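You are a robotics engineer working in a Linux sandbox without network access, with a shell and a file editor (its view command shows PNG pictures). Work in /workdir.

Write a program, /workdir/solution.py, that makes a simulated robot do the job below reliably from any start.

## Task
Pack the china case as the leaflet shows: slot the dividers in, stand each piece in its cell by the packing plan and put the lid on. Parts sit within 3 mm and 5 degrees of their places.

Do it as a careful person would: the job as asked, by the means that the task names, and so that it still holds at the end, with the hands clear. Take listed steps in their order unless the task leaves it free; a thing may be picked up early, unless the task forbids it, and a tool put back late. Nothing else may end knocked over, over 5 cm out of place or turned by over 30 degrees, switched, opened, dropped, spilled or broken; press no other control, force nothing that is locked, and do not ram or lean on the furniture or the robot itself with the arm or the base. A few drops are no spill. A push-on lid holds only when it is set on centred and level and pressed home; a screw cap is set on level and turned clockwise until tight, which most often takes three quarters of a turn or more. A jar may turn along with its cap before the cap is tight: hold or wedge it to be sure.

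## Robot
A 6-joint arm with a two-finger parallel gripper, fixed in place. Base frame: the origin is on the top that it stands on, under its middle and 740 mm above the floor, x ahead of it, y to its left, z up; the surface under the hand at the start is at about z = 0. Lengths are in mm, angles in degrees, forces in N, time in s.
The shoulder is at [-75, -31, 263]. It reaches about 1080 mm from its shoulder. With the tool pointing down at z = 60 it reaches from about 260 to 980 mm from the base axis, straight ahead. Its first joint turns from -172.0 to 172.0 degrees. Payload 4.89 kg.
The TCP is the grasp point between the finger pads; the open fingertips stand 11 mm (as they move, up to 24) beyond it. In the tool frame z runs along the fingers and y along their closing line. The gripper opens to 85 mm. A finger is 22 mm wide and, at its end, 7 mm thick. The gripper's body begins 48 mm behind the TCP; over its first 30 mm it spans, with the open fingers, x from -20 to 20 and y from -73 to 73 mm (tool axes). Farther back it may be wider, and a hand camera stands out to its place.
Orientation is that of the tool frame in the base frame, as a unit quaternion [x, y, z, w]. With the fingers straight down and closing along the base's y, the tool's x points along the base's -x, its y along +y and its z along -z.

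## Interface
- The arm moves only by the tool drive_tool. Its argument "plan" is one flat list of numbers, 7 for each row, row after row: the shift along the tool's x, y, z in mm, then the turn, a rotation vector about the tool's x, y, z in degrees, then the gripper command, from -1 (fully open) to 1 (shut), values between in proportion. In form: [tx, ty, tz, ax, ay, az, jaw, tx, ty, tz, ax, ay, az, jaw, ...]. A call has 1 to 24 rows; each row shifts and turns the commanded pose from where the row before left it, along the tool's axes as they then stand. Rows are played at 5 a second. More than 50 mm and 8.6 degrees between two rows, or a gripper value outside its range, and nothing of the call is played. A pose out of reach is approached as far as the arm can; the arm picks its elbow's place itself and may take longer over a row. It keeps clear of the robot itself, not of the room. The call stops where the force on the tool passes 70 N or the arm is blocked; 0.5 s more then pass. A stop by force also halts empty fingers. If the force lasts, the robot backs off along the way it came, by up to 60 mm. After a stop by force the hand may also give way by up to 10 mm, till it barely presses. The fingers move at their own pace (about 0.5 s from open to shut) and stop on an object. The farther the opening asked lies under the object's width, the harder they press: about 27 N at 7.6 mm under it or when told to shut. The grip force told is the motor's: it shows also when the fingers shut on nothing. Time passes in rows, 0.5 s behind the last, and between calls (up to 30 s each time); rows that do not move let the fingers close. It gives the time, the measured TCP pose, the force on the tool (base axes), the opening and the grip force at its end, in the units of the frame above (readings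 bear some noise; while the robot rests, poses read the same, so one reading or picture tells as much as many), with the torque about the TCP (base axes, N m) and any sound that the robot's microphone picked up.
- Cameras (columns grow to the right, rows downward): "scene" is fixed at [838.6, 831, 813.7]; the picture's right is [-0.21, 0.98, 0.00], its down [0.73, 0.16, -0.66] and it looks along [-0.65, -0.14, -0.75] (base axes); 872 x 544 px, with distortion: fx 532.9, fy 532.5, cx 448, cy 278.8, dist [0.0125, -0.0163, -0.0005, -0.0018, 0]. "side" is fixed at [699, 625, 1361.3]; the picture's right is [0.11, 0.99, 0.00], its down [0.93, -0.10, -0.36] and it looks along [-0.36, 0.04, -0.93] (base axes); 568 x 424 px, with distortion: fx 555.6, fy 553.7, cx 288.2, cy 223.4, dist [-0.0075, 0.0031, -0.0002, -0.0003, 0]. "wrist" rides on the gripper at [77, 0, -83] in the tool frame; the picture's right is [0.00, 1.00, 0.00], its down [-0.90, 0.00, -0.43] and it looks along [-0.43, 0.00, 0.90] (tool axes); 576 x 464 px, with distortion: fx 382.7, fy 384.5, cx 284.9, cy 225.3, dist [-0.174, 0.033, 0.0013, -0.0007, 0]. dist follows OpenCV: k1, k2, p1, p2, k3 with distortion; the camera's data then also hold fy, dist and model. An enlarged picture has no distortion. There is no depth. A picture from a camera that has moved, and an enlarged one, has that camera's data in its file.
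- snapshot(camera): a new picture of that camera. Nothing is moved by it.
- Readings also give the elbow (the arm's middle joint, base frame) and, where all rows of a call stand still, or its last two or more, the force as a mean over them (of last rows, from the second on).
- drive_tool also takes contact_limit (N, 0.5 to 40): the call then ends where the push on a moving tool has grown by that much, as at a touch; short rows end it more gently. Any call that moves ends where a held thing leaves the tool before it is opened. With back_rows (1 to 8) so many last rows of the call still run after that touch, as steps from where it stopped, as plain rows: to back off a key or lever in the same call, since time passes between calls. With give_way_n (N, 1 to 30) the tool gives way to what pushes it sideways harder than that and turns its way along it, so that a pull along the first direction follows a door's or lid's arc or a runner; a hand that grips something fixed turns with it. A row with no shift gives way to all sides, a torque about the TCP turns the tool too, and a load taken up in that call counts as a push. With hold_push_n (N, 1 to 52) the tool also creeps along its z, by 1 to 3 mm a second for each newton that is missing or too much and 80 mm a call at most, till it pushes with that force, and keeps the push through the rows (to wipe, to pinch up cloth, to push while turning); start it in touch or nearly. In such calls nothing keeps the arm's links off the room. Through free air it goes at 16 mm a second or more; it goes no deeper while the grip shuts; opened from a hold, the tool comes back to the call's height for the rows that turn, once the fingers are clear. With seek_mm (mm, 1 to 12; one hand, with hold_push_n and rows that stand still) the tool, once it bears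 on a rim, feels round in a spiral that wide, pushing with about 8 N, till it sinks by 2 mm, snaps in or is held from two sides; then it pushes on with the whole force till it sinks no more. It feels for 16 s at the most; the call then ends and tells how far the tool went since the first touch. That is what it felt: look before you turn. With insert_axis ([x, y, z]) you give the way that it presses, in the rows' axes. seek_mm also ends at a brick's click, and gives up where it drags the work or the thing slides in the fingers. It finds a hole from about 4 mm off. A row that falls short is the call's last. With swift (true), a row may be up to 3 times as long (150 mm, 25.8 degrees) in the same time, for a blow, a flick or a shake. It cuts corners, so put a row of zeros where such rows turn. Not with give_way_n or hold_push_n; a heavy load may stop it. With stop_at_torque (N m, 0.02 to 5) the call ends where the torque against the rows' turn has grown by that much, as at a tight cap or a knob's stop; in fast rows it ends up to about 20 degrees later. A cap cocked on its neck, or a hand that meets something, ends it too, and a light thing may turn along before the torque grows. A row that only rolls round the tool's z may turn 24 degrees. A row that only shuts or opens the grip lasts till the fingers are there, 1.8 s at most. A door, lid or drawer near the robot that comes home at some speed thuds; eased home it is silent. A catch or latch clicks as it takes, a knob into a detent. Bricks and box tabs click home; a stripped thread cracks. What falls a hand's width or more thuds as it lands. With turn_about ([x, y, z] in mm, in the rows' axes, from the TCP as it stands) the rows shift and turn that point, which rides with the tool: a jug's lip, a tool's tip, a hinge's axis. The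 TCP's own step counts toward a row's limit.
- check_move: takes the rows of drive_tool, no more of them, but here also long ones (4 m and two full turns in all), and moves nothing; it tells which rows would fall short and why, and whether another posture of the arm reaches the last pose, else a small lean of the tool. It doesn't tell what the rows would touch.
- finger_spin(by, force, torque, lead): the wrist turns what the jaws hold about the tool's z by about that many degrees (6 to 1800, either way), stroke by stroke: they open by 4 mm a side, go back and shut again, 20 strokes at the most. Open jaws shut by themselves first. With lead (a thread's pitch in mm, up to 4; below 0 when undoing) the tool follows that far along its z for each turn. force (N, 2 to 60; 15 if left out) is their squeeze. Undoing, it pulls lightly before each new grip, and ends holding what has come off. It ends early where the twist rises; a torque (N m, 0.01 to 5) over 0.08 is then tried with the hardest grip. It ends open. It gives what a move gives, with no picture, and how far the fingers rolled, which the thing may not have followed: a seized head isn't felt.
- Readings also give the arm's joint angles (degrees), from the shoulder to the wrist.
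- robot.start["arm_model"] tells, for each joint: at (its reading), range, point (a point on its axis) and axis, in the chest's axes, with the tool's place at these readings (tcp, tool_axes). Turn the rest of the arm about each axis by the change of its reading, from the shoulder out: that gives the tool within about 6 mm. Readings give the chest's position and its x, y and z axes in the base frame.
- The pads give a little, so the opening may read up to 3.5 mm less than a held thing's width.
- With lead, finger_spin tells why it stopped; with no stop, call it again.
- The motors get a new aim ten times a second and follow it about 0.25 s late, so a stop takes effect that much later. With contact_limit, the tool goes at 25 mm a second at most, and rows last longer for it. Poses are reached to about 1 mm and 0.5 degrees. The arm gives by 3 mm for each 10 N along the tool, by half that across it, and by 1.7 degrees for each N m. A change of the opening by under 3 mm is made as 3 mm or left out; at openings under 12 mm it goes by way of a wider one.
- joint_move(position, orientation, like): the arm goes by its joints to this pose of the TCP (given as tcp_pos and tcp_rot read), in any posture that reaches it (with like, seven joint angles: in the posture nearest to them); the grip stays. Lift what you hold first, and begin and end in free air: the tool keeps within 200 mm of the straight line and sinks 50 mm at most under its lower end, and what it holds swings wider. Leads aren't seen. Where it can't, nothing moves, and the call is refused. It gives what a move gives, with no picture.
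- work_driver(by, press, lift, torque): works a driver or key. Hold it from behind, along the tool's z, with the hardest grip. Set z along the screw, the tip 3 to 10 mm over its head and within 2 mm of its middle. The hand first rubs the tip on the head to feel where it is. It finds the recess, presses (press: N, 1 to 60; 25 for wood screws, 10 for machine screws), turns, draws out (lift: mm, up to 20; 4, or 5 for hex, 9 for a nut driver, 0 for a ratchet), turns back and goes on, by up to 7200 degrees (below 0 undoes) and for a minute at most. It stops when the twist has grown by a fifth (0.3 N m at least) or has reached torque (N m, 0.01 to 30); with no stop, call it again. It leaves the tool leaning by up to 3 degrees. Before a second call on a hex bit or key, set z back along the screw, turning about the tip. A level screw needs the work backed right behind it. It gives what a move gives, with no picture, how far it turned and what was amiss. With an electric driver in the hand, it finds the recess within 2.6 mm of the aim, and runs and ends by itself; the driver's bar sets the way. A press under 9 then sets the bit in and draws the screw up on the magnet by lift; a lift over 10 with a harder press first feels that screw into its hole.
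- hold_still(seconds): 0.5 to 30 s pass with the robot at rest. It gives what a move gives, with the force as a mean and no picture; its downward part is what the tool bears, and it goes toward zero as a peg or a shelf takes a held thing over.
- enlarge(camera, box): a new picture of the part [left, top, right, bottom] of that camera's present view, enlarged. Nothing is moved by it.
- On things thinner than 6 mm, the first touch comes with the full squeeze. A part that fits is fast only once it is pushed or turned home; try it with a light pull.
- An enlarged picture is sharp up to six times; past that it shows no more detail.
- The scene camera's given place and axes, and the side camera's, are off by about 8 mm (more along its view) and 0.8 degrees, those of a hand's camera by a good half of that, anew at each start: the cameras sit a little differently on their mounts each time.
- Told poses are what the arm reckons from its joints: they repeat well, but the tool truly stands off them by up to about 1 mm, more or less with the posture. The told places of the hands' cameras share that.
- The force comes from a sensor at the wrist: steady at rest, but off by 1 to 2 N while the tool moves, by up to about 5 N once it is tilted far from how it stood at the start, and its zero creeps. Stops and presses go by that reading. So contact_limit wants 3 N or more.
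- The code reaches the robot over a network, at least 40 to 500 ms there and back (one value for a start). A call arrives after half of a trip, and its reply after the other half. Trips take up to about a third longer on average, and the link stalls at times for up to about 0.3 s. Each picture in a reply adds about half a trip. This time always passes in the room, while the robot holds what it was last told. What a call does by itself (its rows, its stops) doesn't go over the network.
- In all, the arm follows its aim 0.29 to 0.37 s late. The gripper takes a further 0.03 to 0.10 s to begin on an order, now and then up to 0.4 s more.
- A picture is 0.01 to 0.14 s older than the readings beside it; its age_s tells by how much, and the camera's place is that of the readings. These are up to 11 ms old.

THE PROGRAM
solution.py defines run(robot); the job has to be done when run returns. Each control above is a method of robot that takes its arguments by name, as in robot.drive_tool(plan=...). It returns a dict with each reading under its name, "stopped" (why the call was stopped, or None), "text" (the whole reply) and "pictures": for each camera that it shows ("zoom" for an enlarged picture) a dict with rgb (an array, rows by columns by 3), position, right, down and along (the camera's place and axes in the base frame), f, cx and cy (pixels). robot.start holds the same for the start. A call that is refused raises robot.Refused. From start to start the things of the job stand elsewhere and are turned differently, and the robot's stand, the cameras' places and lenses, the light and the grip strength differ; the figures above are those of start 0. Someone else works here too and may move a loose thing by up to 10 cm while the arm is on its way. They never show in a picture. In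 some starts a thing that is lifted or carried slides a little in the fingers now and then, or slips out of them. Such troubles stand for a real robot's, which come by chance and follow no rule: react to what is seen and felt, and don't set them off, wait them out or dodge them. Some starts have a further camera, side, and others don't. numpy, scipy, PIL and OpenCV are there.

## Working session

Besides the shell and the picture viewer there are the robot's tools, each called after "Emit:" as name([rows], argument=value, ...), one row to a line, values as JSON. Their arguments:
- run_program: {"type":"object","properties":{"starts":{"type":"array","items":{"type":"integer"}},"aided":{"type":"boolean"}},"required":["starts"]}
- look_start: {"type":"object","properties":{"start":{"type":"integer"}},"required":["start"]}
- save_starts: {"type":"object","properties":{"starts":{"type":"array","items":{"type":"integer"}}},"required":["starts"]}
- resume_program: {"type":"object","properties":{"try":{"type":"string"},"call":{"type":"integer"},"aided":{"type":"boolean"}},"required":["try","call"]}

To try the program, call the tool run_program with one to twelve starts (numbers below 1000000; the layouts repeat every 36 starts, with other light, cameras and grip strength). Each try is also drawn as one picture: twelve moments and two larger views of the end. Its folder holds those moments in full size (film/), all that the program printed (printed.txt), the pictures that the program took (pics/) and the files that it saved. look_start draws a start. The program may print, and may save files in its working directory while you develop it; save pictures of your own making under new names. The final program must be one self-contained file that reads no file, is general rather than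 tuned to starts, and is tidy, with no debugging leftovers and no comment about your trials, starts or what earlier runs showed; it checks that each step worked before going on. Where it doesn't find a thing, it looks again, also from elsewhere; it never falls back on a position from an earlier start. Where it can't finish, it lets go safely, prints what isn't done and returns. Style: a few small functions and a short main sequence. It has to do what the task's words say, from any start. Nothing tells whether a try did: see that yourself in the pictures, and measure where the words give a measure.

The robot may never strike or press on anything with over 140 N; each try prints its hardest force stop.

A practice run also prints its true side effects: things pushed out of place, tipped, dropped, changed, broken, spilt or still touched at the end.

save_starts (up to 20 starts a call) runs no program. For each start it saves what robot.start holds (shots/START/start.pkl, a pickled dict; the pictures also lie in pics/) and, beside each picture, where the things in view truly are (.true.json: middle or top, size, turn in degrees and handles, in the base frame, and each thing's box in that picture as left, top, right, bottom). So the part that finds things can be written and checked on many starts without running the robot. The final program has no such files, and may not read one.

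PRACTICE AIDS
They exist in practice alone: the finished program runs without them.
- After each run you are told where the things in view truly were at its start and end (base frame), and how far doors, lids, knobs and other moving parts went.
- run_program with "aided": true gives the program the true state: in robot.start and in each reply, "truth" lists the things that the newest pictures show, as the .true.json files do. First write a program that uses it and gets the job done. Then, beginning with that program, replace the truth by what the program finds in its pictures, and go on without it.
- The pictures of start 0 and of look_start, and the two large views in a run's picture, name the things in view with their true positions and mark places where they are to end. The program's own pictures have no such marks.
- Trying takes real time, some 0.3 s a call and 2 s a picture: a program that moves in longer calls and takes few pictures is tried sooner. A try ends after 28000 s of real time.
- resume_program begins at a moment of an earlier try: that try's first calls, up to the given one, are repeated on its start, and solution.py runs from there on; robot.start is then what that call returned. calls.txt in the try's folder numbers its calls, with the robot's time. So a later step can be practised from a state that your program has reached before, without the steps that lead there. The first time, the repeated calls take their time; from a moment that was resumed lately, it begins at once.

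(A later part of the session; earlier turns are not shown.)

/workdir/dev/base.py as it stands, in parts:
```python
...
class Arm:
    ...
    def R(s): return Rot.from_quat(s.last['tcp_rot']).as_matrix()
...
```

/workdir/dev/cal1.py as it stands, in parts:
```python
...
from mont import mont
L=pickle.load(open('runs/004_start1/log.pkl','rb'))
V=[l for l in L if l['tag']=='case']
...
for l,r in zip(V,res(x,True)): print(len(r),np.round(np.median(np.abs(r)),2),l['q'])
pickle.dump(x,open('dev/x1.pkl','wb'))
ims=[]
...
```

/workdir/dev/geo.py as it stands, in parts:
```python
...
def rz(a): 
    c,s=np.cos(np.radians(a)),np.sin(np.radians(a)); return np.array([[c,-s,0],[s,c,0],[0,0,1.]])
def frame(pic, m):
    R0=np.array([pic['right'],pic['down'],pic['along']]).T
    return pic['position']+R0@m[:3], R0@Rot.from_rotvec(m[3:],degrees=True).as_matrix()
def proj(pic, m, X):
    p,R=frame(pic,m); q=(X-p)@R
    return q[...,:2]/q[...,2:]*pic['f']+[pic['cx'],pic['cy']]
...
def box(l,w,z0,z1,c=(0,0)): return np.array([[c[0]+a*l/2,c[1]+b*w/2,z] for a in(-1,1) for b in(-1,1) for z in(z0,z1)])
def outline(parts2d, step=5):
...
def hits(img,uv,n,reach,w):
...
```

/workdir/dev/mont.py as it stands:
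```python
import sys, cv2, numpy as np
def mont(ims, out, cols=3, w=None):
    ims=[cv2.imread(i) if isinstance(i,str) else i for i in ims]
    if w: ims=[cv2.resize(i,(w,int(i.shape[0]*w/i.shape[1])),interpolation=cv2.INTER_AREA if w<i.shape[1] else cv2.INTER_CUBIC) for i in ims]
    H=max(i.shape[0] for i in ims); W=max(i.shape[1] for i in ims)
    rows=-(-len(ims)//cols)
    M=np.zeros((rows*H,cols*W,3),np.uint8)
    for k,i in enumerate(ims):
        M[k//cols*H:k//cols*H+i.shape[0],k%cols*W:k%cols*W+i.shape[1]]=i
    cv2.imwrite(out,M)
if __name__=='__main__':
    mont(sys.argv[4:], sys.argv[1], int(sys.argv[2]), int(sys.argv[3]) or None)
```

View /workdir/v/a.jpg

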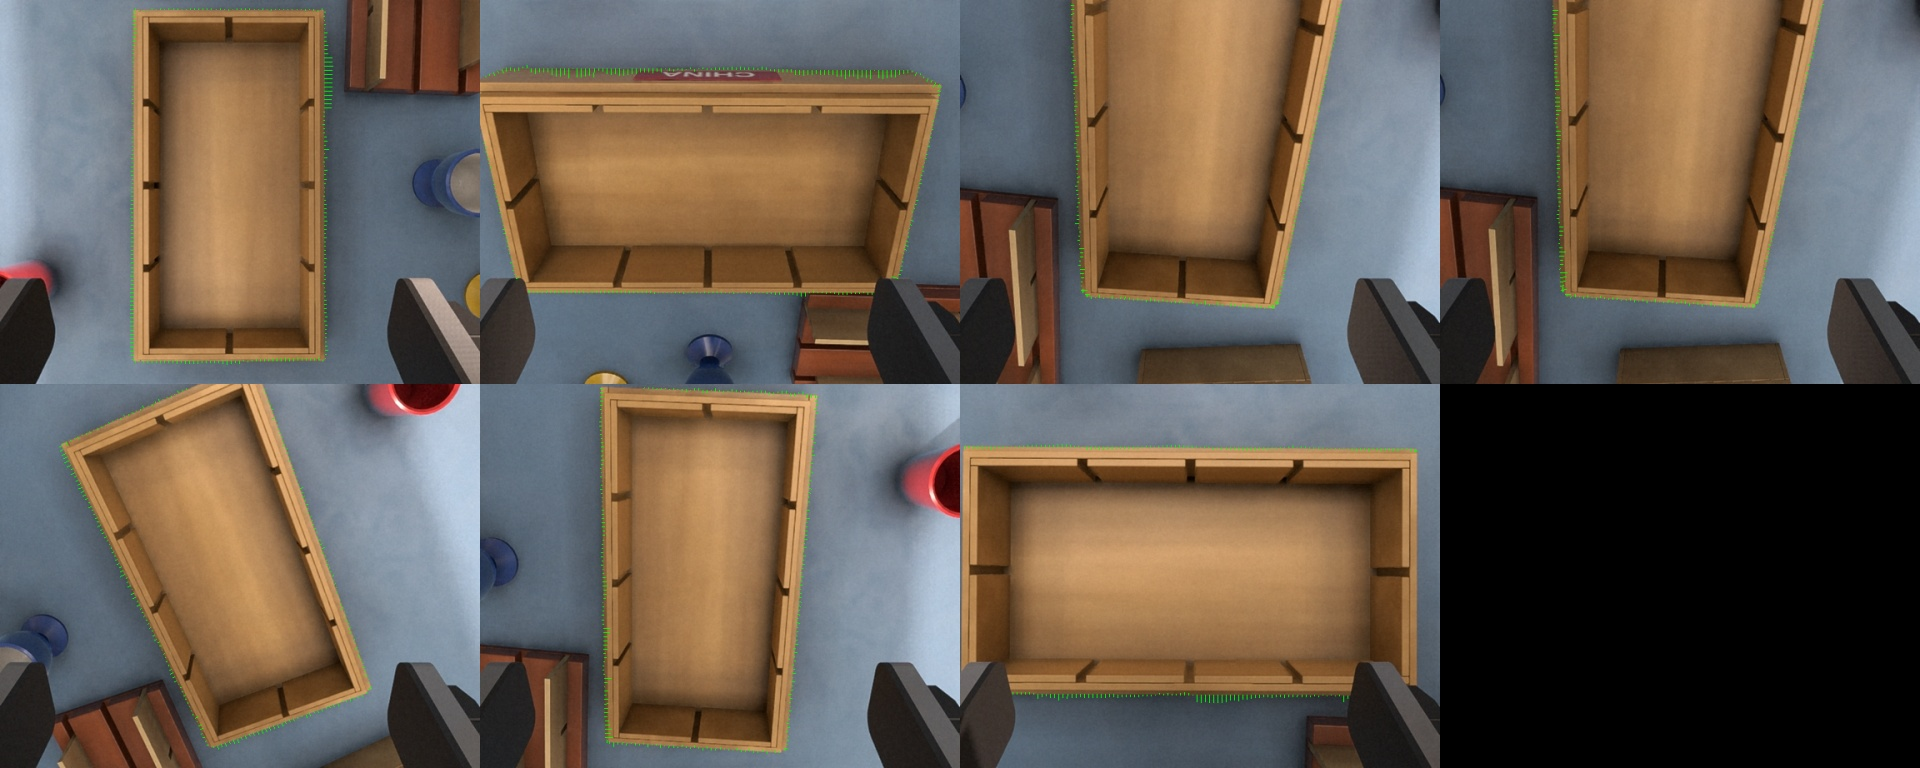

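```bash
cd /workdir; cat > dev/meas.py <<'EOF'
import sys; sys.path.insert(0,'dev')
from geo import *
from mont import mont
L=pickle.load(open('runs/004_start1/log.pkl','rb')); x=pickle.load(open('dev/x1.pkl','rb')); m=x[3:9]
def rect(pic,o,a,b,ra,rb,s=4,grid=10,mm=None):
    A,B=np.meshgrid(np.arange(ra[0],ra[1],1/s),np.arange(rb[1],rb[0],-1/s))
    u=proj(pic,m if mm is None else mm,o+A[...,None]*a+B[...,None]*b).astype(np.float32)
    im=cv2.remap(pic['rgb'],u[...,0],u[...,1],cv2.INTER_CUBIC)[...,::-1].copy(); ov=im.copy()
    for g in range(int(np.ceil(ra[0]/grid))*grid,int(ra[1]),grid):
        X=int(round((g-ra[0])*s)); cv2.line(ov,(X,0),(X,9999),(255,255,255)); 
        if g%(2*grid)==0: cv2.putText(im,str(g),(X+1,10),0,.35,(0,255,0))
    for g in range(int(np.ceil(rb[0]/grid))*grid,int(rb[1]),grid):
        Y=int(round((rb[1]-g)*s)); cv2.line(ov,(0,Y),(9999,Y),(255,255,255)); cv2.putText(im,str(g),(0,Y-1),0,.35,(0,255,0))
    return cv2.addWeighted(im,.8,ov,.2,0)
if __name__=='__main__':
    Z=np.array([0,0,1.]); R=rz(x[2]); u,v=R[:,0],R[:,1]; C=np.array([x[0],x[1],x[12]])
    def prof(pic,o,a,r):
        t=np.arange(*r,.05); U=proj(pic,m,o+t[:,None]*a).astype(np.float32)
        g=cv2.remap(cv2.GaussianBlur(pic['rgb'].astype(np.float32).mean(2),(0,0),.8),U[None,:,0],U[None,:,1],cv2.INTER_CUBIC)[0]
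        d=np.gradient(cv2.GaussianBlur(g[None],(0,0),3)[0])*20
        return [(round(float(t[i]),2),int(d[i])) for i in range(1,len(t)-1) if abs(d[i])>9 and abs(d[i])>=abs(d[i-1]) and abs(d[i])>abs(d[i+1])]
    print('slots',prof(L[2]['pic'],C+50*Z+v*56,u,(-120,120)))
    print('slots',prof(L[2]['pic'],C+50*Z-v*56,u,(-120,120)))
    print('end',prof(L[15]['pic'],C+50*Z+u*112,v,(-12,12)))
    print('end+',prof(L[15]['pic'],C+50*Z+v*12,u,(100,126)))
    print('side',prof(L[16]['pic'],C+50*Z+u*12,v,(45,70)))
    print('side slot',prof(L[16]['pic'],C+50*Z+v*56,u,(-10,10)))
    print('floor',prof(L[17]['pic'],C+u*110+v*12,Z,(0,55)))
    K=np.array([514.4,26,1.]); R=rz(-50); u,v=R[:,0],R[:,1]
    a=rect(L[18]['pic'],K+47*Z,u,v,(-140,140),(-60,60),5)
    b=rect(L[19]['pic'],K-v*37,u,Z,(-140,140),(-5,55),5)
    c=rect(L[19]['pic'],K+v*33,u,Z,(-140,140),(-5,55),5)
    cv2.imwrite('v/a.jpg',np.vstack([a,b,c]))
EOF
python3 dev/meas.py
```

```text
slots [(-118.7, 18), (-118.15, 20), (-114.85, -32), (-113.75, 39), (-58.75, -66), (-53.55, 58), (-2.7, -46), (2.8, 44), (53.35, -55), (53.55, -54), (58.8, 62), (113.7, -36), (114.75, 32), (117.65, -12), (118.05, -14), (118.7, -14)]
slots [(-114.95, -35), (-113.8, 44), (-58.8, -85), (-53.65, 92), (-2.85, -86), (-2.55, -84), (2.65, 84), (53.45, -97), (58.55, 92), (113.7, -39), (114.75, 40), (118.9, -14)]
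end [(-2.2, -83), (-0.65, -46), (-0.2, 20), (0.35, 17), (1.1, 14), (1.95, 10), (3.2, 68), (4.05, -9)]
end+ [(110.55, 42), (114.15, -79), (114.7, 97), (118.35, -98), (118.85, 36), (120.6, 10), (122.7, -87), (124.1, 9)]
side [(54.15, 37), (54.7, 14), (57.95, -85), (58.55, 96), (62.25, -147), (62.8, 45), (64.0, 22), (64.7, 19), (65.5, 9), (66.8, -118), (68.6, 12)]
side slot [(-2.8, -62), (-1.9, 10), (1.65, -25), (2.75, 72), (4.6, -9)]
floor [(7.35, -9), (29.25, -10), (40.35, 9), (49.8, 47), (51.55, 10), (54.25, -73), (54.75, 34)]
```

View /workdir/v/a.jpg

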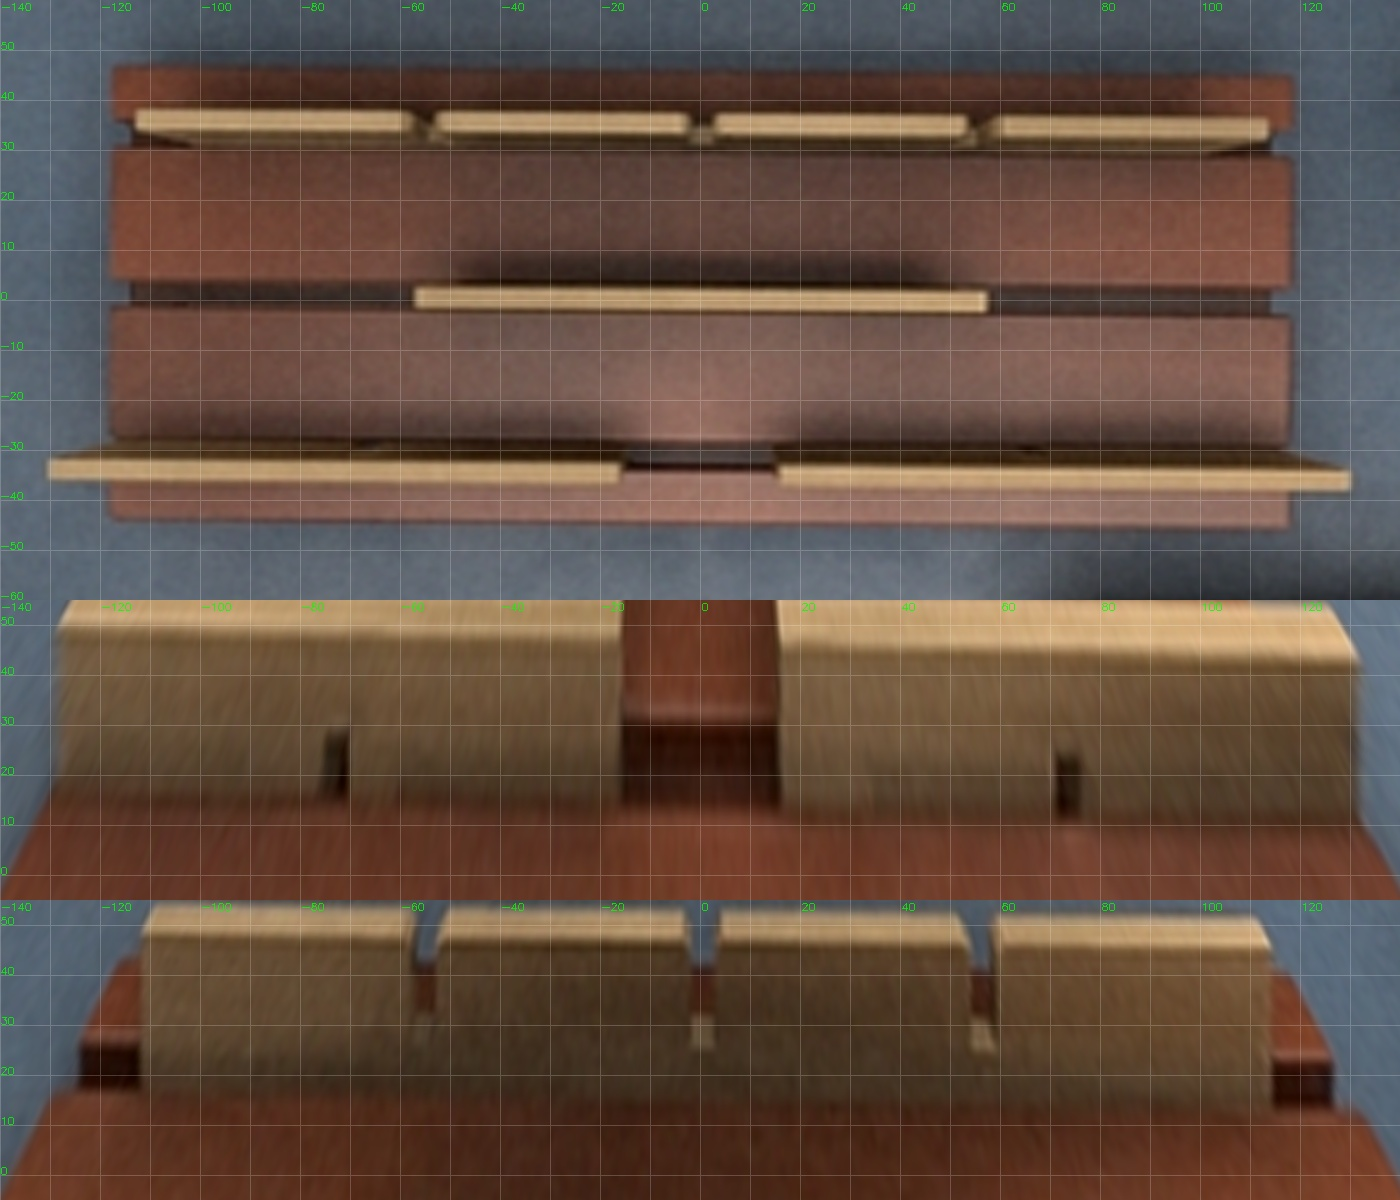

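```bash
cd /workdir; cat > dev/meas2.py <<'EOF'
import sys; sys.path.insert(0,'dev')
from meas import *
th=np.radians(np.arange(0,360,10))
def ring(r,z): return np.c_[r*np.cos(th),r*np.sin(th),0*th+z]
P={'egg':[(18,0),(18,2),(6,11),(6,20),(14,25),(19,35),(21.5,48),(22,60.5),(21,62),(19,60.5)],
   'cup':[(16,0),(21,62.5),(20,64),(18,62.5)],
   'sh':[(19.5,0),(21.5,18),(21,28),(16,46),(17,50),(17,60),(11,66)]}
pos=[(641.3,-519),(478.3,-379),(749.3,-460),(444.3,-469)]
ims=[]
for k,(n,p) in enumerate(zip(['egg','cup','sh','sh'],pos)):
    for j in (1,0):
        pic=L[23+2*k+j]['pic']; im=cv2.resize(pic['rgb'][...,::-1],None,fx=1.5,fy=1.5,interpolation=cv2.INTER_CUBIC)
        for r,z in P[n]:
            for u in proj(pic,m,ring(r,z)+[*p,1]): cv2.circle(im,tuple(np.round((u+.5)*1.5-.5).astype(int)),1,(0,255,0),-1)
        ims.append(im[:,140:660])
mont([ims[i] for i in(0,2,3,6,7,4)],'v/a.jpg',3)
# lid
V=[l for l in L if l['tag']=='lid']
for l in V: l['img']=cv2.GaussianBlur(l['pic']['rgb'].astype(np.float32),(0,0),.7)
def parts(x): return [box(246,134,0,x[3])@rz(x[2]).T+[x[0],x[1],1]]
y=np.array([284,-14,-41,42.])
for reach in(10,5,3,2):
    obs=[]
    for l in V:
        o=outline([proj(l['pic'],m,p) for p in parts(y)]); h,b=hits(l['img'],o[:,4:6],o[:,6:8],reach,np.array([1,0,-1.])); ok=b>8; obs.append((o[ok],h[ok]))
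    def res(x):
        R=[]
        for l,(o,h) in zip(V,obs):
            U=np.array([proj(l['pic'],m,p) for p in parts(x)]); k,i,j=o[:,:3].astype(int).T
            u=U[k,i]+(U[k,j]-U[k,i])*o[:,3:4]; R.append(((u-h)*o[:,6:8]).sum(1)-.2)
        return np.concatenate(R)
    y=least_squares(res,y,loss='cauchy',f_scale=reach/6).x
print(y,np.median(abs(res(y))))
R=rz(y[2]);u,v=R[:,0],R[:,1];Z=np.array([0,0,1.]);C=np.array([y[0],y[1],1])
cv2.imwrite('v/b.jpg',np.hstack([rect(V[0]['pic'],C+66*Z,u,v,(-50,50),(-25,25),5),rect(V[1]['pic'],C+v*8,u,Z,(-50,50),(30,80),5)]))
EOF
python3 dev/meas2.py
```

```text
[283.79489906 -13.65801846 -41.31673659  41.94193411] 0.18733911192836233
```

View /workdir/v/a.jpg

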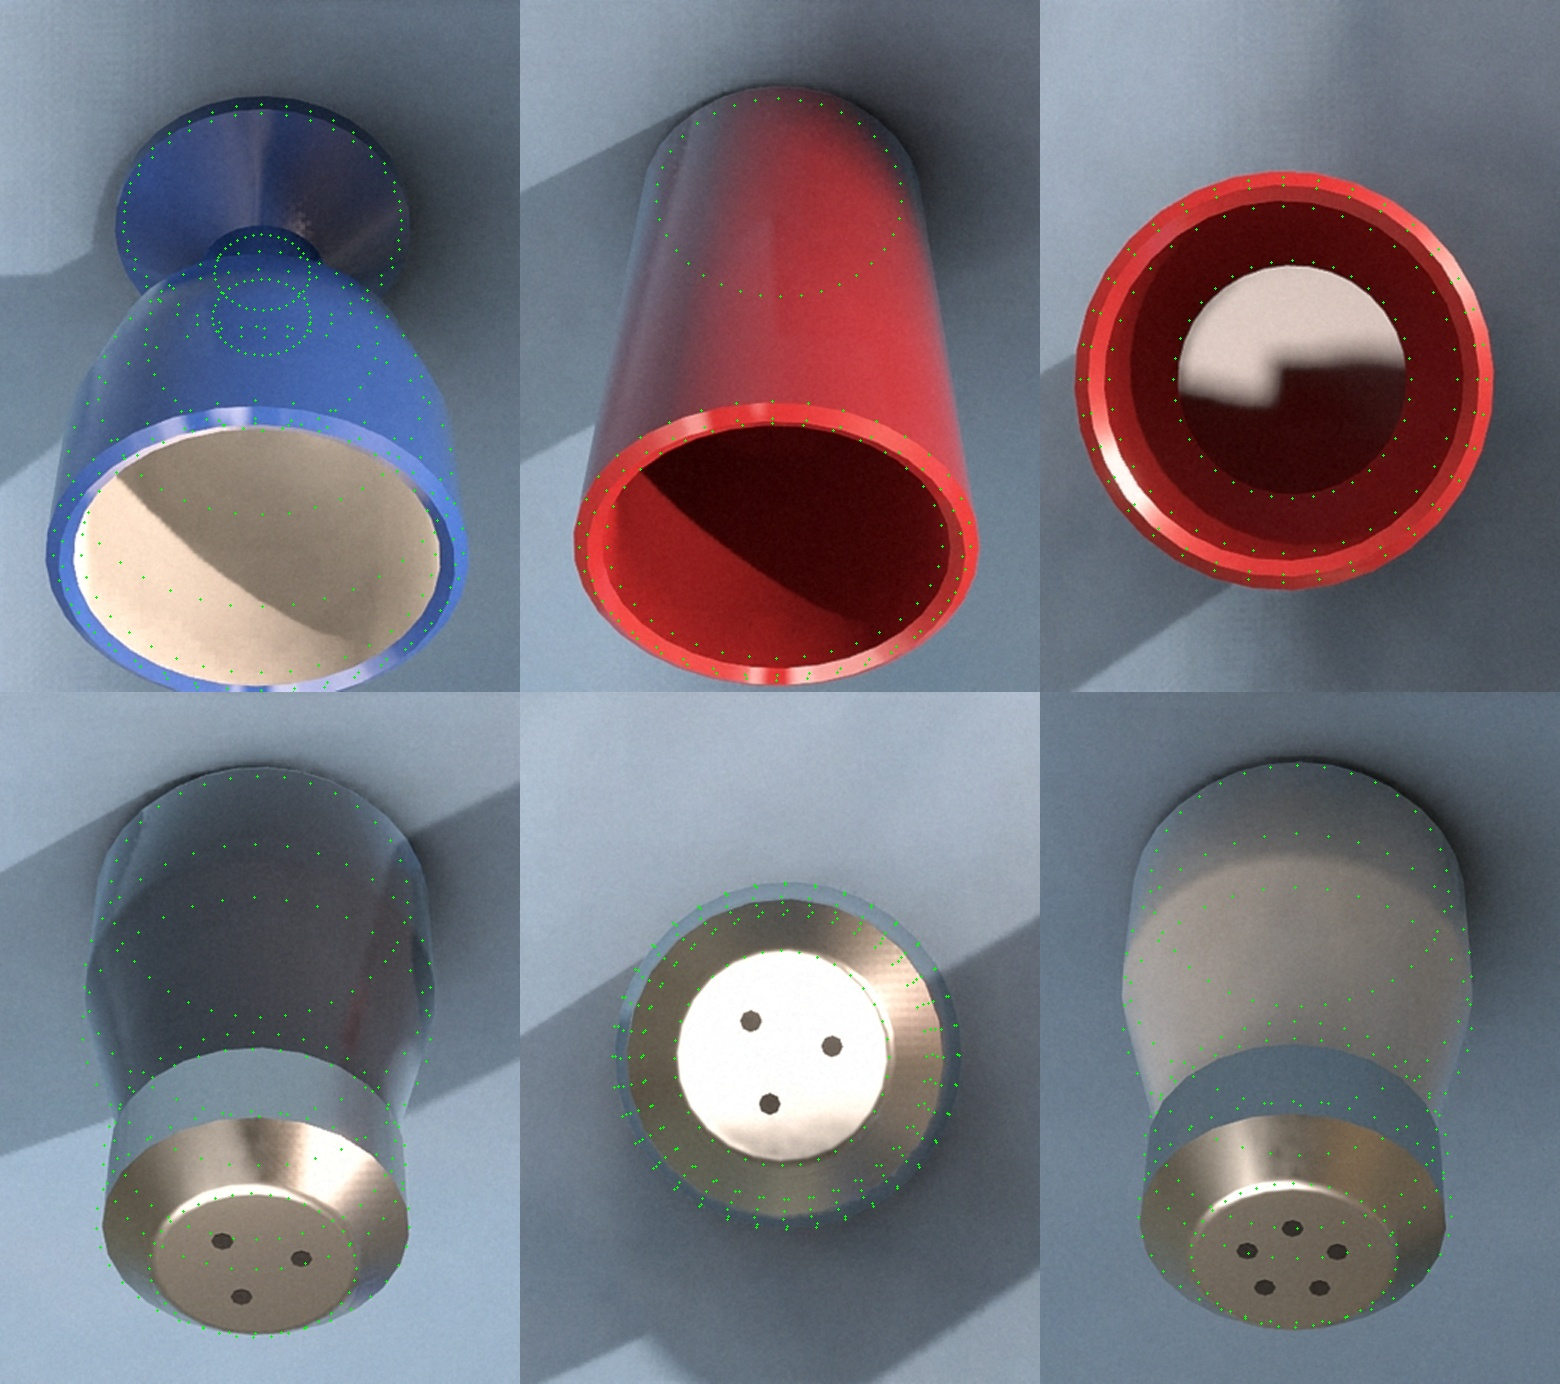

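View /workdir/v/b.jpg

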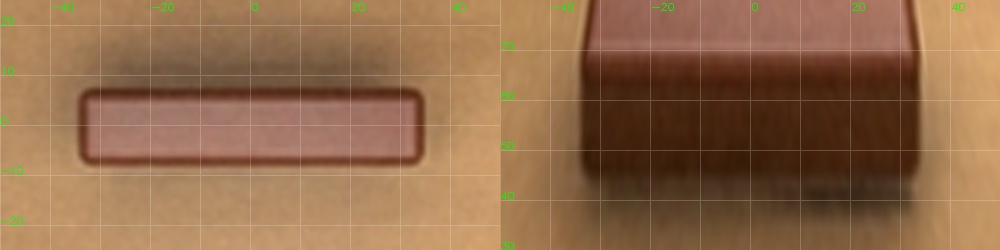

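Emit:
save_starts(starts=[36,37,38,39,40,41,42,43,44,45,46,47,48,49,50,51,52,53,54,55])

```text
shots/36: start.pkl, pics/000_scene.true.json, pics/000_wrist.true.json, pics/000_side.true.json
shots/37: start.pkl, pics/000_scene.true.json, pics/000_wrist.true.json, pics/000_side.true.json
shots/38: start.pkl, pics/000_scene.true.json, pics/000_wrist.true.json, pics/000_side.true.json
shots/39: start.pkl, pics/000_scene.true.json, pics/000_wrist.true.json, pics/000_side.true.json
shots/40: start.pkl, pics/000_scene.true.json, pics/000_wrist.true.json, pics/000_side.true.json
shots/41: start.pkl, pics/000_scene.true.json, pics/000_wrist.true.json, pics/000_side.true.json
shots/42: start.pkl, pics/000_scene.true.json, pics/000_wrist.true.json, pics/000_side.true.json
shots/43: start.pkl, pics/000_scene.true.json, pics/000_wrist.true.json, pics/000_side.true.json
shots/44: start.pkl, pics/000_scene.true.json, pics/000_wrist.true.json, pics/000_side.true.json
shots/45: start.pkl, pics/000_scene.true.json, pics/000_wrist.true.json, pics/000_side.true.json
shots/46: start.pkl, pics/000_scene.true.json, pics/000_wrist.true.json, pics/000_side.true.json
shots/47: start.pkl, pics/000_scene.true.json, pics/000_wrist.true.json, pics/000_side.true.json
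shots/48: start.pkl, pics/000_scene.true.json, pics/000_wrist.true.json, pics/000_side.true.json
shots/49: start.pkl, pics/000_scene.true.json, pics/000_wrist.true.json, pics/000_side.true.json
shots/50: start.pkl, pics/000_scene.true.json, pics/000_wrist.true.json, pics/000_side.true.json
shots/51: start.pkl, pics/000_scene.true.json, pics/000_wrist.true.json, pics/000_side.true.json
shots/52: start.pkl, pics/000_scene.true.json, pics/000_wrist.true.json, pics/000_side.true.json
shots/53: start.pkl, pics/000_scene.true.json, pics/000_wrist.true.json, pics/000_side.true.json
shots/54: start.pkl, pics/000_scene.true.json, pics/000_wrist.true.json, pics/000_side.true.json
shots/55: start.pkl, pics/000_scene.true.json, pics/000_wrist.true.json, pics/000_side.true.json
```

Emit:
save_starts(starts=[56,57,58,59,60,61,72,73,76,78,84,88,94,95,108,109,112,124,130,133])

```text
shots/56: start.pkl, pics/000_scene.true.json, pics/000_wrist.true.json, pics/000_side.true.json
shots/57: start.pkl, pics/000_scene.true.json, pics/000_wrist.true.json, pics/000_side.true.json
shots/58: start.pkl, pics/000_scene.true.json, pics/000_wrist.true.json, pics/000_side.true.json
shots/59: start.pkl, pics/000_scene.true.json, pics/000_wrist.true.json, pics/000_side.true.json
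shots/60: start.pkl, pics/000_scene.true.json, pics/000_wrist.true.json, pics/000_side.true.json
shots/61: start.pkl, pics/000_scene.true.json, pics/000_wrist.true.json, pics/000_side.true.json
shots/72: start.pkl, pics/000_scene.true.json, pics/000_wrist.true.json, pics/000_side.true.json
shots/73: start.pkl, pics/000_scene.true.json, pics/000_wrist.true.json, pics/000_side.true.json
shots/76: start.pkl, pics/000_scene.true.json, pics/000_wrist.true.json, pics/000_side.true.json
shots/78: start.pkl, pics/000_scene.true.json, pics/000_wrist.true.json, pics/000_side.true.json
shots/84: start.pkl, pics/000_scene.true.json, pics/000_wrist.true.json, pics/000_side.true.json
shots/88: start.pkl, pics/000_scene.true.json, pics/000_wrist.true.json, pics/000_side.true.json
shots/94: start.pkl, pics/000_scene.true.json, pics/000_wrist.true.json, pics/000_side.true.json
shots/95: start.pkl, pics/000_scene.true.json, pics/000_wrist.true.json, pics/000_side.true.json
shots/108: start.pkl, pics/000_scene.true.json, pics/000_wrist.true.json, pics/000_side.true.json
shots/109: start.pkl, pics/000_scene.true.json, pics/000_wrist.true.json, pics/000_side.true.json
shots/112: start.pkl, pics/000_scene.true.json, pics/000_wrist.true.json, pics/000_side.true.json
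shots/124: start.pkl, pics/000_scene.true.json, pics/000_wrist.true.json, pics/000_side.true.json
shots/130: start.pkl, pics/000_scene.true.json, pics/000_wrist.true.json, pics/000_side.true.json
shots/133: start.pkl, pics/000_scene.true.json, pics/000_wrist.true.json, pics/000_side.true.json
```

```bash
cd /workdir; python3 -c "
import pickle, numpy as np, cv2, sys; sys.path.insert(0,'dev')
from mont import mont
S=[18,19,20,21,22,23,24,25,36,37,40,48,52,58,72,73,84,88,94,109]
mont([pickle.load(open(f'shots/{s}/start.pkl','rb'))['pictures']['scene']['rgb'][...,::-1] for s in S],'v/a.jpg',4,490)
import os
for s in sorted(map(int,os.listdir('shots'))):
    d=pickle.load(open(f'shots/{s}/start.pkl','rb'))
    if s in(0,1,16,22,36,37,52,58,73,109): print(s,d['arm_model']['point'][0],d['chest position'],d['tcp_pos'],list(d['pictures']),d['pictures']['scene']['position'],d['pictures']['wrist']['f'])
"
```

```text
0 [60.0, 0.0, 0.0] [0.0, 0.1, 263.0] [-180.7, 459.0, 284.5] ['scene', 'wrist', 'side'] [838.6 831.  813.7] 382.7
1 [60.0, 0.0, 0.0] [0.0, -0.1, 263.1] [241.7, -448.1, 349.2] ['scene', 'wrist', 'side'] [  579.9 -1085.6   761.4] 382.7
16 [60.0, 0.0, 0.0] [-0.1, -0.1, 263.1] [311.0, -335.4, 278.3] ['scene', 'wrist', 'side'] [1065.5  189.3  918.5] 382.7
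22 [60.0, 0.0, 0.0] [-0.1, 0.2, 262.8] [504.0, 376.3, 274.8] ['scene', 'wrist', 'side'] [ 956.  1615.8  999.1] 382.7
36 [60.0, 0.0, 0.0] [-0.0, -0.1, 262.9] [117.4, 611.8, 257.0] ['scene', 'wrist', 'side'] [845.3 905.2 774.2] 382.7
37 [60.0, 0.0, 0.0] [0.1, -0.1, 263.1] [478.2, 32.2, 324.3] ['scene', 'wrist', 'side'] [  514.6 -1237.8  1134.8] 382.7
52 [60.0, 0.0, 0.0] [0.2, 0.0, 263.0] [621.1, 32.1, 341.4] ['scene', 'wrist', 'side'] [1211.2   86.1  847.4] 382.7
58 [60.0, 0.0, 0.0] [-0.1, -0.1, 262.9] [355.1, 412.4, 314.3] ['scene', 'wrist', 'side'] [ 743.2 1034.7  671.3] 382.7
73 [60.0, 0.0, 0.0] [0.1, 0.1, 263.1] [386.3, -199.6, 276.4] ['scene', 'wrist', 'side'] [ 637.9 -862.7  988. ] 382.7
109 [60.0, 0.0, 0.0] [-0.2, 0.0, 263.1] [150.7, -454.2, 286.0] ['scene', 'wrist', 'side'] [ 652.  -896.5  978.9] 382.7
```

View /workdir/v/a.jpg

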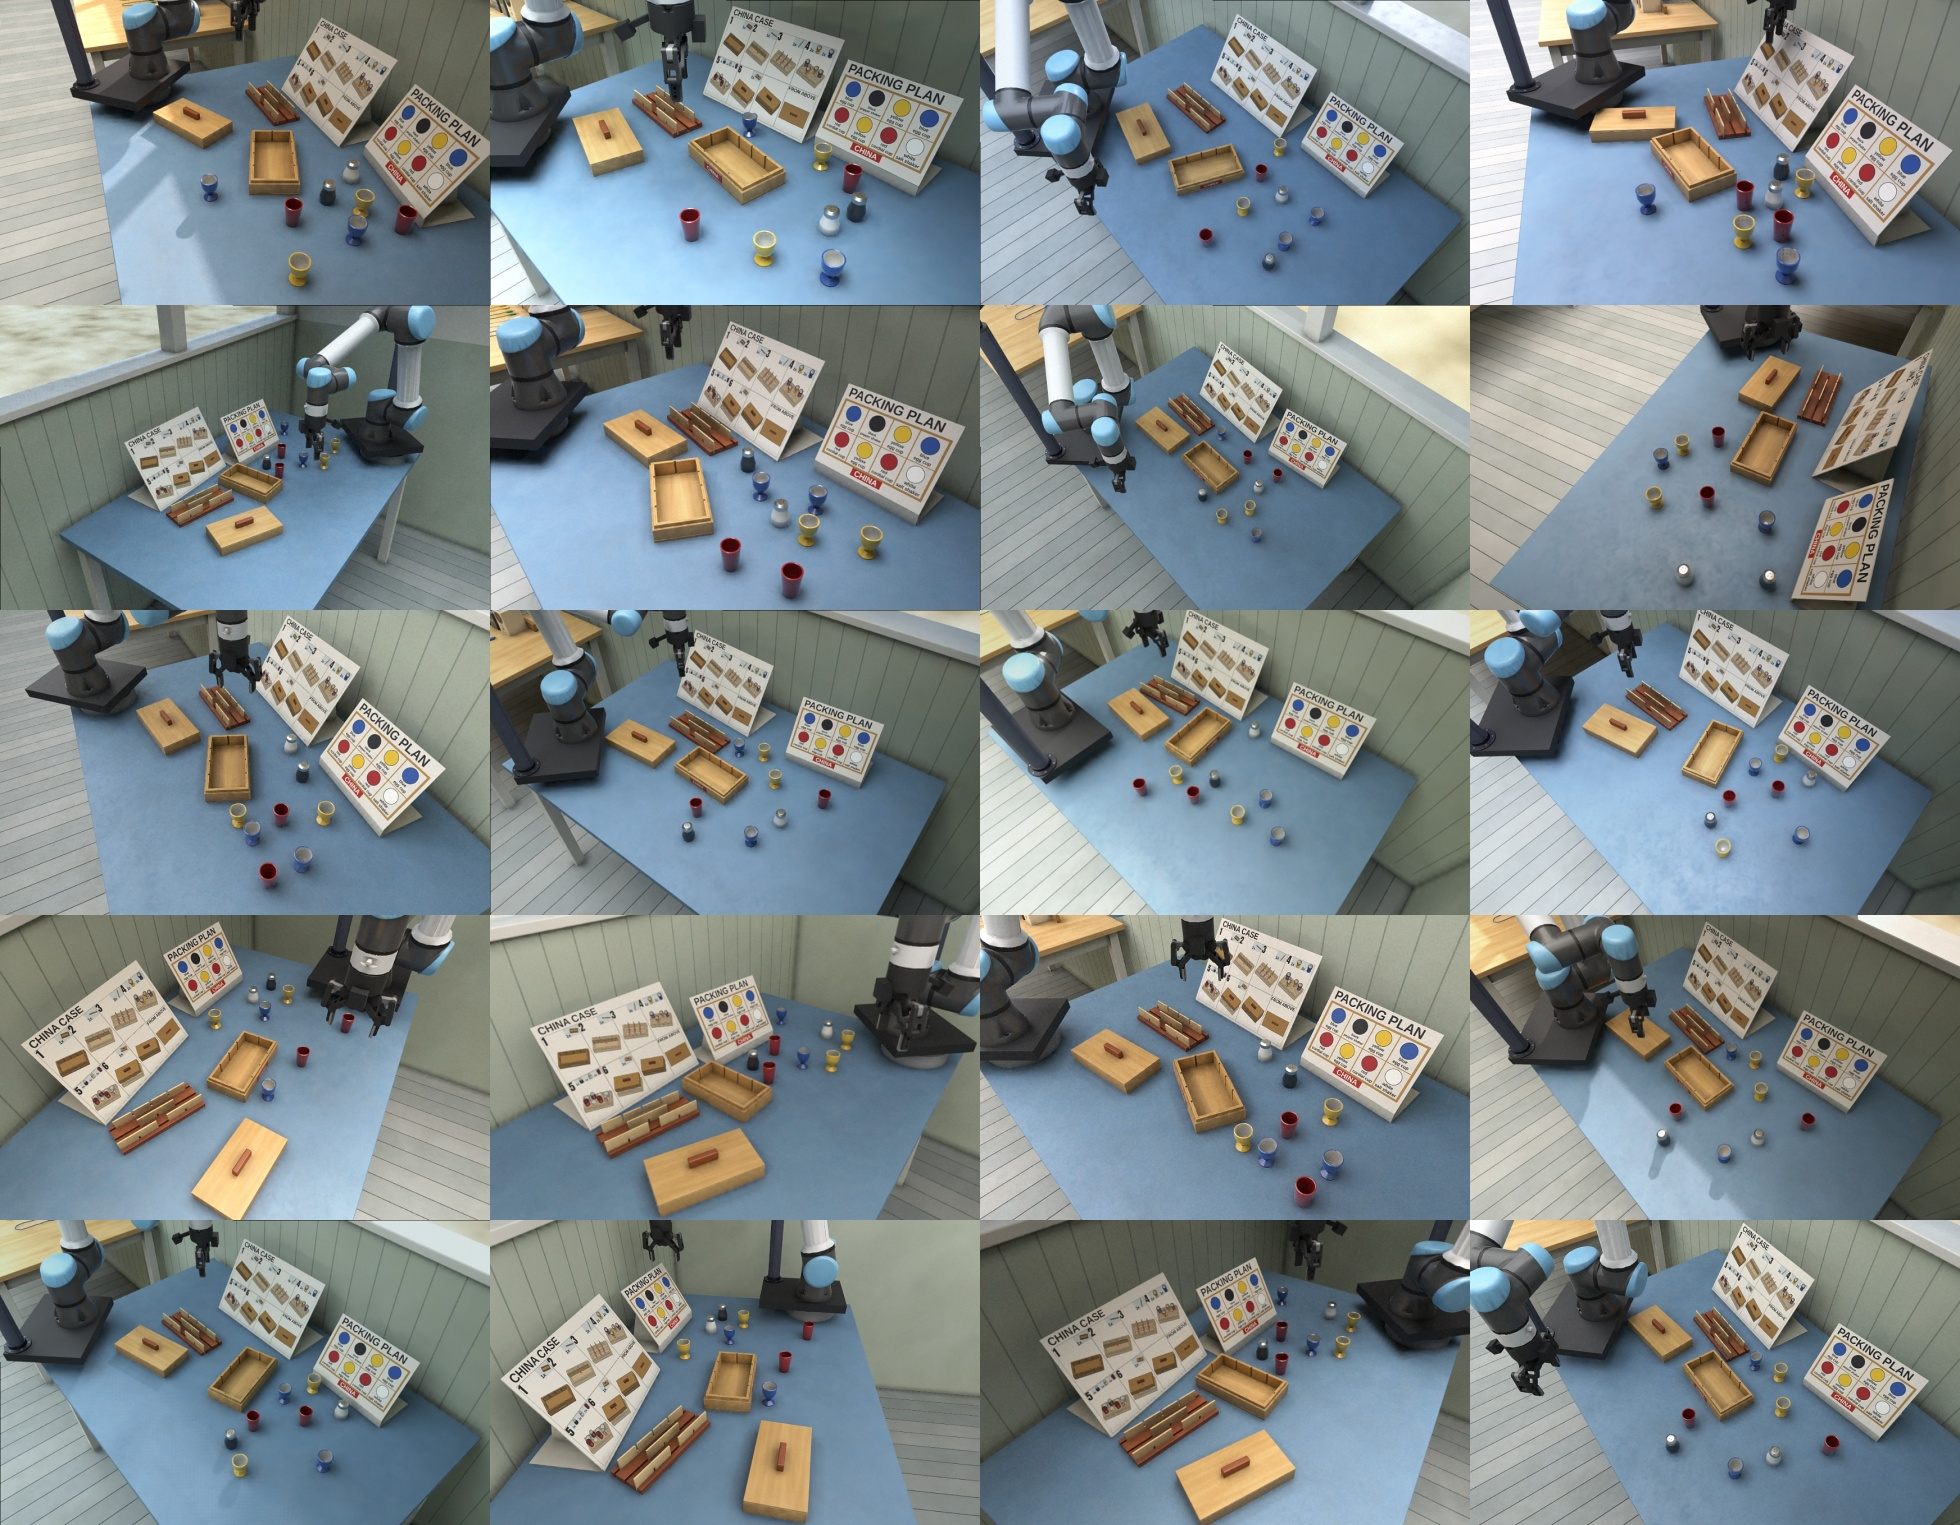

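```bash
cd /workdir; cat > dev/data.py <<'EOF'
import sys, os, json; sys.path.insert(0,'dev')
from geo import *
def undist(pic):
    K=np.array([[pic['f'],0,pic['cx']],[0,pic['fy'],pic['cy']],[0,0,1]]); K2=K.copy(); K2[1,1]=pic['f']
    return dict(pic,rgb=cv2.undistort(pic['rgb'],K,pic['dist'],None,K2))
def truth(s):
    T={}
    for s2 in sorted(map(int,os.listdir('shots'))):
        if s2%36!=s%36: continue
        for c in ['scene','wrist','side']:
            f=f'shots/{s2}/pics/000_{c}.true.json'
            if os.path.exists(f):
                for x in json.load(open(f))['things']: T.setdefault((x['name'],tuple(x['centre'])),x)
    return list(T.values())
def campose(s,c='scene'):
    pic=pickle.load(open(f'shots/{s}/start.pkl','rb'))['pictures'][c]
    t=[x for x in json.load(open(f'shots/{s}/pics/000_{c}.true.json'))['things'] if x['name']!='leaflet']
    K=np.array([[pic['f'],0,pic['cx']],[0,pic['fy'],pic['cy']],[0,0,1]])
    def res(m):
        p,R=frame(pic,m); out=[]
        for x in t:
            X=box(*x['size'][:2],*x['foot_top_z'])@rz(x['yaw']).T+[*x['centre'][:2],0]
            if 'cup' in x['name'] or 'shaker' in x['name']: continue
            if 'lid' in x['name']: X[1::2,2]=42
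            u=cv2.projectPoints((X-p)@R,np.zeros(3),np.zeros(3),K,pic['dist'])[0][:,0]
            out+=list(np.r_[u.min(0),u.max(0)]-x['box'])
        for x in t:
            if 'cup' in x['name'] or 'shaker' in x['name']:
                u=cv2.projectPoints((np.array([x['centre']])-p)@R,np.zeros(3),np.zeros(3),K,pic['dist'])[0][0,0]
                out+=list(u-(np.array(x['box'][:2])+x['box'][2:])/2)
        return np.r_[out,m[:3]/10,m[3:]]
    r=least_squares(res,np.zeros(6),loss='soft_l1'); return undist(pic),r.x,np.median(abs(r.fun))
if __name__=='__main__':
    D={}
    for s in sorted(map(int,os.listdir('shots'))):
        pic,m,e=campose(s); D[s]=(pic,m,truth(s))
    pickle.dump(D,open('dev/scenes.pkl','wb'))
    M=np.array([D[s][1] for s in D]); print(M.std(0),abs(M).max(0))
    print({s:len(D[s][2]) for s in range(26)})
    for s in range(26):
        T=D[s][2]; L=[t for t in T if t['name']=='leaflet']
        if not L: print(s,'no leaflet'); continue
        l=L[0]; R=rz(l['yaw']).T; f=lambda t:np.round((R@(np.array(t['centre'])-l['centre']))[:2]).astype(int).tolist()
        g=lambda n:[(*f(t),int((t['yaw']-l['yaw']+180)%360-180)) for t in T if t['name']==n]
        P=np.array([f(t) for t in T if 'cup' in t['name'] or 'shaker' in t['name']])
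        print(s,'robot',f({'centre':[60,0,0]}),int(-l['yaw']),g('china case'),g('china case lid'),g('divider rack'),P.min(0),P.max(0),int(max(np.hypot(t['centre'][0]-60,t['centre'][1]) for t in T if 'cup' in t['name'] or 'shaker' in t['name'])))
EOF
python3 dev/data.py
```

```text
Traceback (most recent call last):
  File "/workdir/dev/data.py", line 36, in <module>
    pic,m,e=campose(s); D[s]=(pic,m,truth(s))
            ~~~~~~~^^^
  File "/workdir/dev/data.py", line 32, in campose
    r=least_squares(res,np.zeros(6),loss='soft_l1'); return undist(pic),r.x,np.median(abs(r.fun))
  File "/workdir/dev/data.py", line 30, in res
    out+=list(u-(np.array(x['box'][:2])+x['box'][2:])/2)
                          ~^^^^^^^
KeyError: 'box'
```

```bash
cd /workdir; sed -i "s/if x\['name'\]!='leaflet'\]/if x['name']!='leaflet' and 'box' in x]/" dev/data.py; python3 dev/data.py 2>&1 | tail -32
```

```text
[4.06593252 4.94949344 9.60959006 0.39837129 0.4290093  0.43169598] [ 9.65388319 14.756818   25.21142748  1.07338345  1.28282618  1.69501969]
{0: 16, 1: 20, 2: 16, 3: 18, 4: 20, 5: 16, 6: 16, 7: 18, 8: 15, 9: 19, 10: 19, 11: 16, 12: 16, 13: 17, 14: 16, 15: 19, 16: 15, 17: 16, 18: 23, 19: 14, 20: 15, 21: 17, 22: 15, 23: 16, 24: 14, 25: 17}
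0 robot [-358, -701] -45 [(183, -381, -24)] [(-104, -494, 8)] [(-129, -267, 2)] [ 194 -443] [ 565 -156] 987
1 robot [-234, -572] 49 [(249, -353, 1)] [(-76, -412, 8)] [(45, -212, -1)] [ 246 -589] [ 632 -148] 944
2 robot [-337, -523] 47 [(148, -369, -91)] [(-73, -489, 9)] [(-93, -232, -17)] [ 267 -469] [ 599 -193] 954
3 no leaflet
4 robot [-271, -603] 90 [(147, -273, 93)] [(-124, -352, -5)] [(-117, -190, 7)] [ 168 -578] [ 624 -115] 914
5 robot [-377, -620] 46 [(156, -416, -114)] [(-114, -520, 18)] [(-126, -224, -25)] [ 249 -583] [ 582 -162] 1031
6 robot [-370, -606] 44 [(163, -322, -11)] [(-138, -479, -22)] [(-175, -199, -8)] [  98 -632] [ 557 -186] 985
7 no leaflet
8 no leaflet
9 robot [-317, -578] 43 [(193, -380, 62)] [(-128, -439, 5)] [(-91, -203, -13)] [ 212 -526] [ 631 -191] 1022
10 robot [-385, -584] 42 [(123, -352, 1)] [(-155, -408, 5)] [(-183, -213, -4)] [  17 -487] [ 570 -159] 1045
11 robot [-187, -616] 48 [(213, -315, -86)] [(-24, -466, 12)] [(-24, -276, 11)] [ 365 -544] [ 646 -173] 898
12 robot [-414, -599] 44 [(179, -292, -73)] [(-153, -456, -166)] [(-155, -279, 1)] [ 332 -535] [ 594 -141] 1040
13 robot [-295, -615] 49 [(179, -337, -63)] [(-82, -442, -7)] [(-133, -223, 13)] [ 333 -516] [660 -93] 983
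14 robot [-375, -607] 44 [(142, -358, -2)] [(-96, -541, -17)] [(-160, -219, 22)] [ 115 -544] [ 416 -145] 848
15 robot [-261, -603] 50 [(282, -333, 10)] [(-42, -473, 1)] [(-72, -211, 13)] [ 416 -456] [ 616 -119] 967
16 no leaflet
17 robot [-336, -558] 46 [(209, -279, -4)] [(-113, -428, 175)] [(-121, -245, 10)] [ 135 -491] [ 584 -117] 995
18 robot [-350, -570] 47 [(216, -321, -22)] [(-78, -487, 28)] [(-110, -185, 2)] [ 272 -526] [ 582 -132] 1003
19 no leaflet
20 no leaflet
21 robot [-297, -550] 43 [(169, -384, 9)] [(-81, -483, 73)] [(-51, -195, -10)] [ 286 -528] [ 569 -161] 895
22 no leaflet
23 robot [-366, -548] 47 [(193, -402, 154)] [(-106, -345, 6)] [(-57, -178, -1)] [ 182 -417] [ 580 -151] 1021
24 no leaflet
25 robot [-333, -553] 50 [(193, -268, 5)] [(-85, -387, -1)] [(-130, -202, 6)] [ 246 -519] [665 -69] 1041
```

```bash
cd /workdir; cat > dev/col.py <<'EOF'
import sys; sys.path.insert(0,'dev')
from data import *
D=pickle.load(open('dev/scenes.pkl','rb'))
print(sorted((t['name'][:9],t['centre'][:2]) for t in D[18][2]))
def samp(pic,m,X):
    u=proj(pic,m,np.array(X,float)); ok=(u>2).all(1)&(u[:,0]<pic['rgb'].shape[1]-2)&(u[:,1]<pic['rgb'].shape[0]-2); u=np.round(u[ok]).astype(int)
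    return pic['rgb'][u[:,1],u[:,0]].astype(float)
rng=np.random.default_rng(0); C={}
for s,(pic,m,T) in D.items():
    T=json.load(open(f'shots/{s}/pics/000_scene.true.json'))['things']+[t for t in T if t['name'] in('divider rack','leaflet')]
    im=pic['rgb'].astype(float); bl=(im[...,2]>im[...,0]*1.15)&(im[...,2]>40); tab=np.median(im[bl],0)
    add=lambda k,X:C.setdefault(k,[]).append((samp(pic,m,X)+8)/(tab+8))
    for t in T:
        c=np.array([*t['centre'][:2],0]); R=rz(t['yaw']); U=lambda a,b,z,n=30:np.c_[rng.uniform(*a,n),rng.uniform(*b,n),np.full(n,z)]@R.T+c
        d=pic['position']-c; d[2]=0; d/=np.linalg.norm(d)
        side=lambda r,z0,z1:np.array([rz(a)@d*r+c+[0,0,z] for a,z in zip(rng.uniform(-45,45,12),rng.uniform(z0,z1,12))])
        n=t['name']
        if n=='china case': add('wood',U((-115,115),(-60,60),50))
        if n=='china case lid': add('wood',U((50,115),(-60,60),42)); add('handle',U((-28,28),(-4,4),64,10))
        if n=='divider rack': add('rack',np.r_[U((100,125),(-5,5),17,6)])
        if n=='egg cup': add('egg',side(22,44,56)); add('inside',U((-8,8),(-8,8),62,6)); add('table',np.array([rz(a)@d*50+c for a in(-80,-40,0,40,80)]))
        if n=='cordial cup': add('red',side(20,30,60))
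        if n=='salt shaker': add('salt',side(20,20,40))
        if n=='pepper shaker': add('pepper',side(20,15,40))
im=np.zeros((700,1500,3),np.uint8)
cols=dict(wood=(80,160,220),handle=(255,0,255),rack=(60,60,160),egg=(0,255,255),inside=(150,255,150),table=(255,180,100),red=(0,0,255),salt=(255,255,255),pepper=(110,110,110))
for k,v in C.items():
    v=np.log(np.vstack(v)); a=v[:,0]-v[:,1]; b=(v[:,0]+v[:,1])/2-v[:,2]; l=v.mean(1)
    for x,y,z in zip(a,b,l):
        cv2.circle(im,(int(200+x*250),int(500-y*250)),1,cols[k],-1); cv2.circle(im,(int(1000+y*200),int(250-z*200)),1,cols[k],-1)
    print(k,[np.round(np.percentile(q,[5,50,95]),2).tolist() for q in(a,b,l)])
cv2.imwrite('v/a.png',im)
EOF
python3 dev/col.py
```

```text
[('china cas', [307.0, -142.0]), ('china cas', [629.0, -244.0]), ('cordial c', [745.0, -434.0]), ('cordial c', [745.0, -433.0]), ('cordial c', [995.0, -361.0]), ('cordial c', [996.0, -361.0]), ('divider r', [506.0, 87.0]), ('egg cup', [517.0, -425.0]), ('egg cup', [518.0, -425.0]), ('egg cup', [802.0, -582.0]), ('egg cup', [803.0, -582.0]), ('egg cup', [895.0, -433.0]), ('egg cup', [897.0, -340.0]), ('egg cup', [897.0, -339.0]), ('leaflet', [716.0, 133.0]), ('long divi', [531.0, 111.0]), ('long divi', [531.0, 112.0]), ('pepper sh', [808.0, -328.0]), ('salt shak', [849.0, -223.0]), ('salt shak', [849.0, -222.0]), ('short div', [430.0, 114.0]), ('short div', [506.0, 87.0]), ('short div', [532.0, 10.0])]
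wood [[0.37, 0.43, 0.55], [0.68, 0.79, 1.03], [-0.7, 0.1, 0.27]]
egg [[-0.2, 0.13, 0.36], [-0.46, 0.24, 1.06], [-0.8, -0.45, -0.09]]
inside [[0.2, 0.23, 0.25], [0.29, 0.32, 0.34], [-0.37, -0.12, 0.09]]
table [[-0.02, 0.01, 0.12], [-0.03, 0.0, 0.11], [-0.26, -0.02, 0.19]]
red [[0.3, 0.65, 1.02], [0.11, 0.31, 0.53], [-0.91, -0.63, -0.29]]
salt [[0.14, 0.19, 0.22], [0.19, 0.25, 0.3], [-0.15, 0.17, 0.37]]
pepper [[-0.04, 0.04, 0.19], [-0.05, 0.02, 0.18], [-1.25, -1.01, -0.79]]
handle [[0.2, 0.71, 0.78], [0.25, 0.83, 0.95], [-1.05, -0.33, -0.09]]
rack [[0.6, 0.78, 1.19], [0.67, 0.93, 1.65], [-1.89, -0.98, -0.32]]
```

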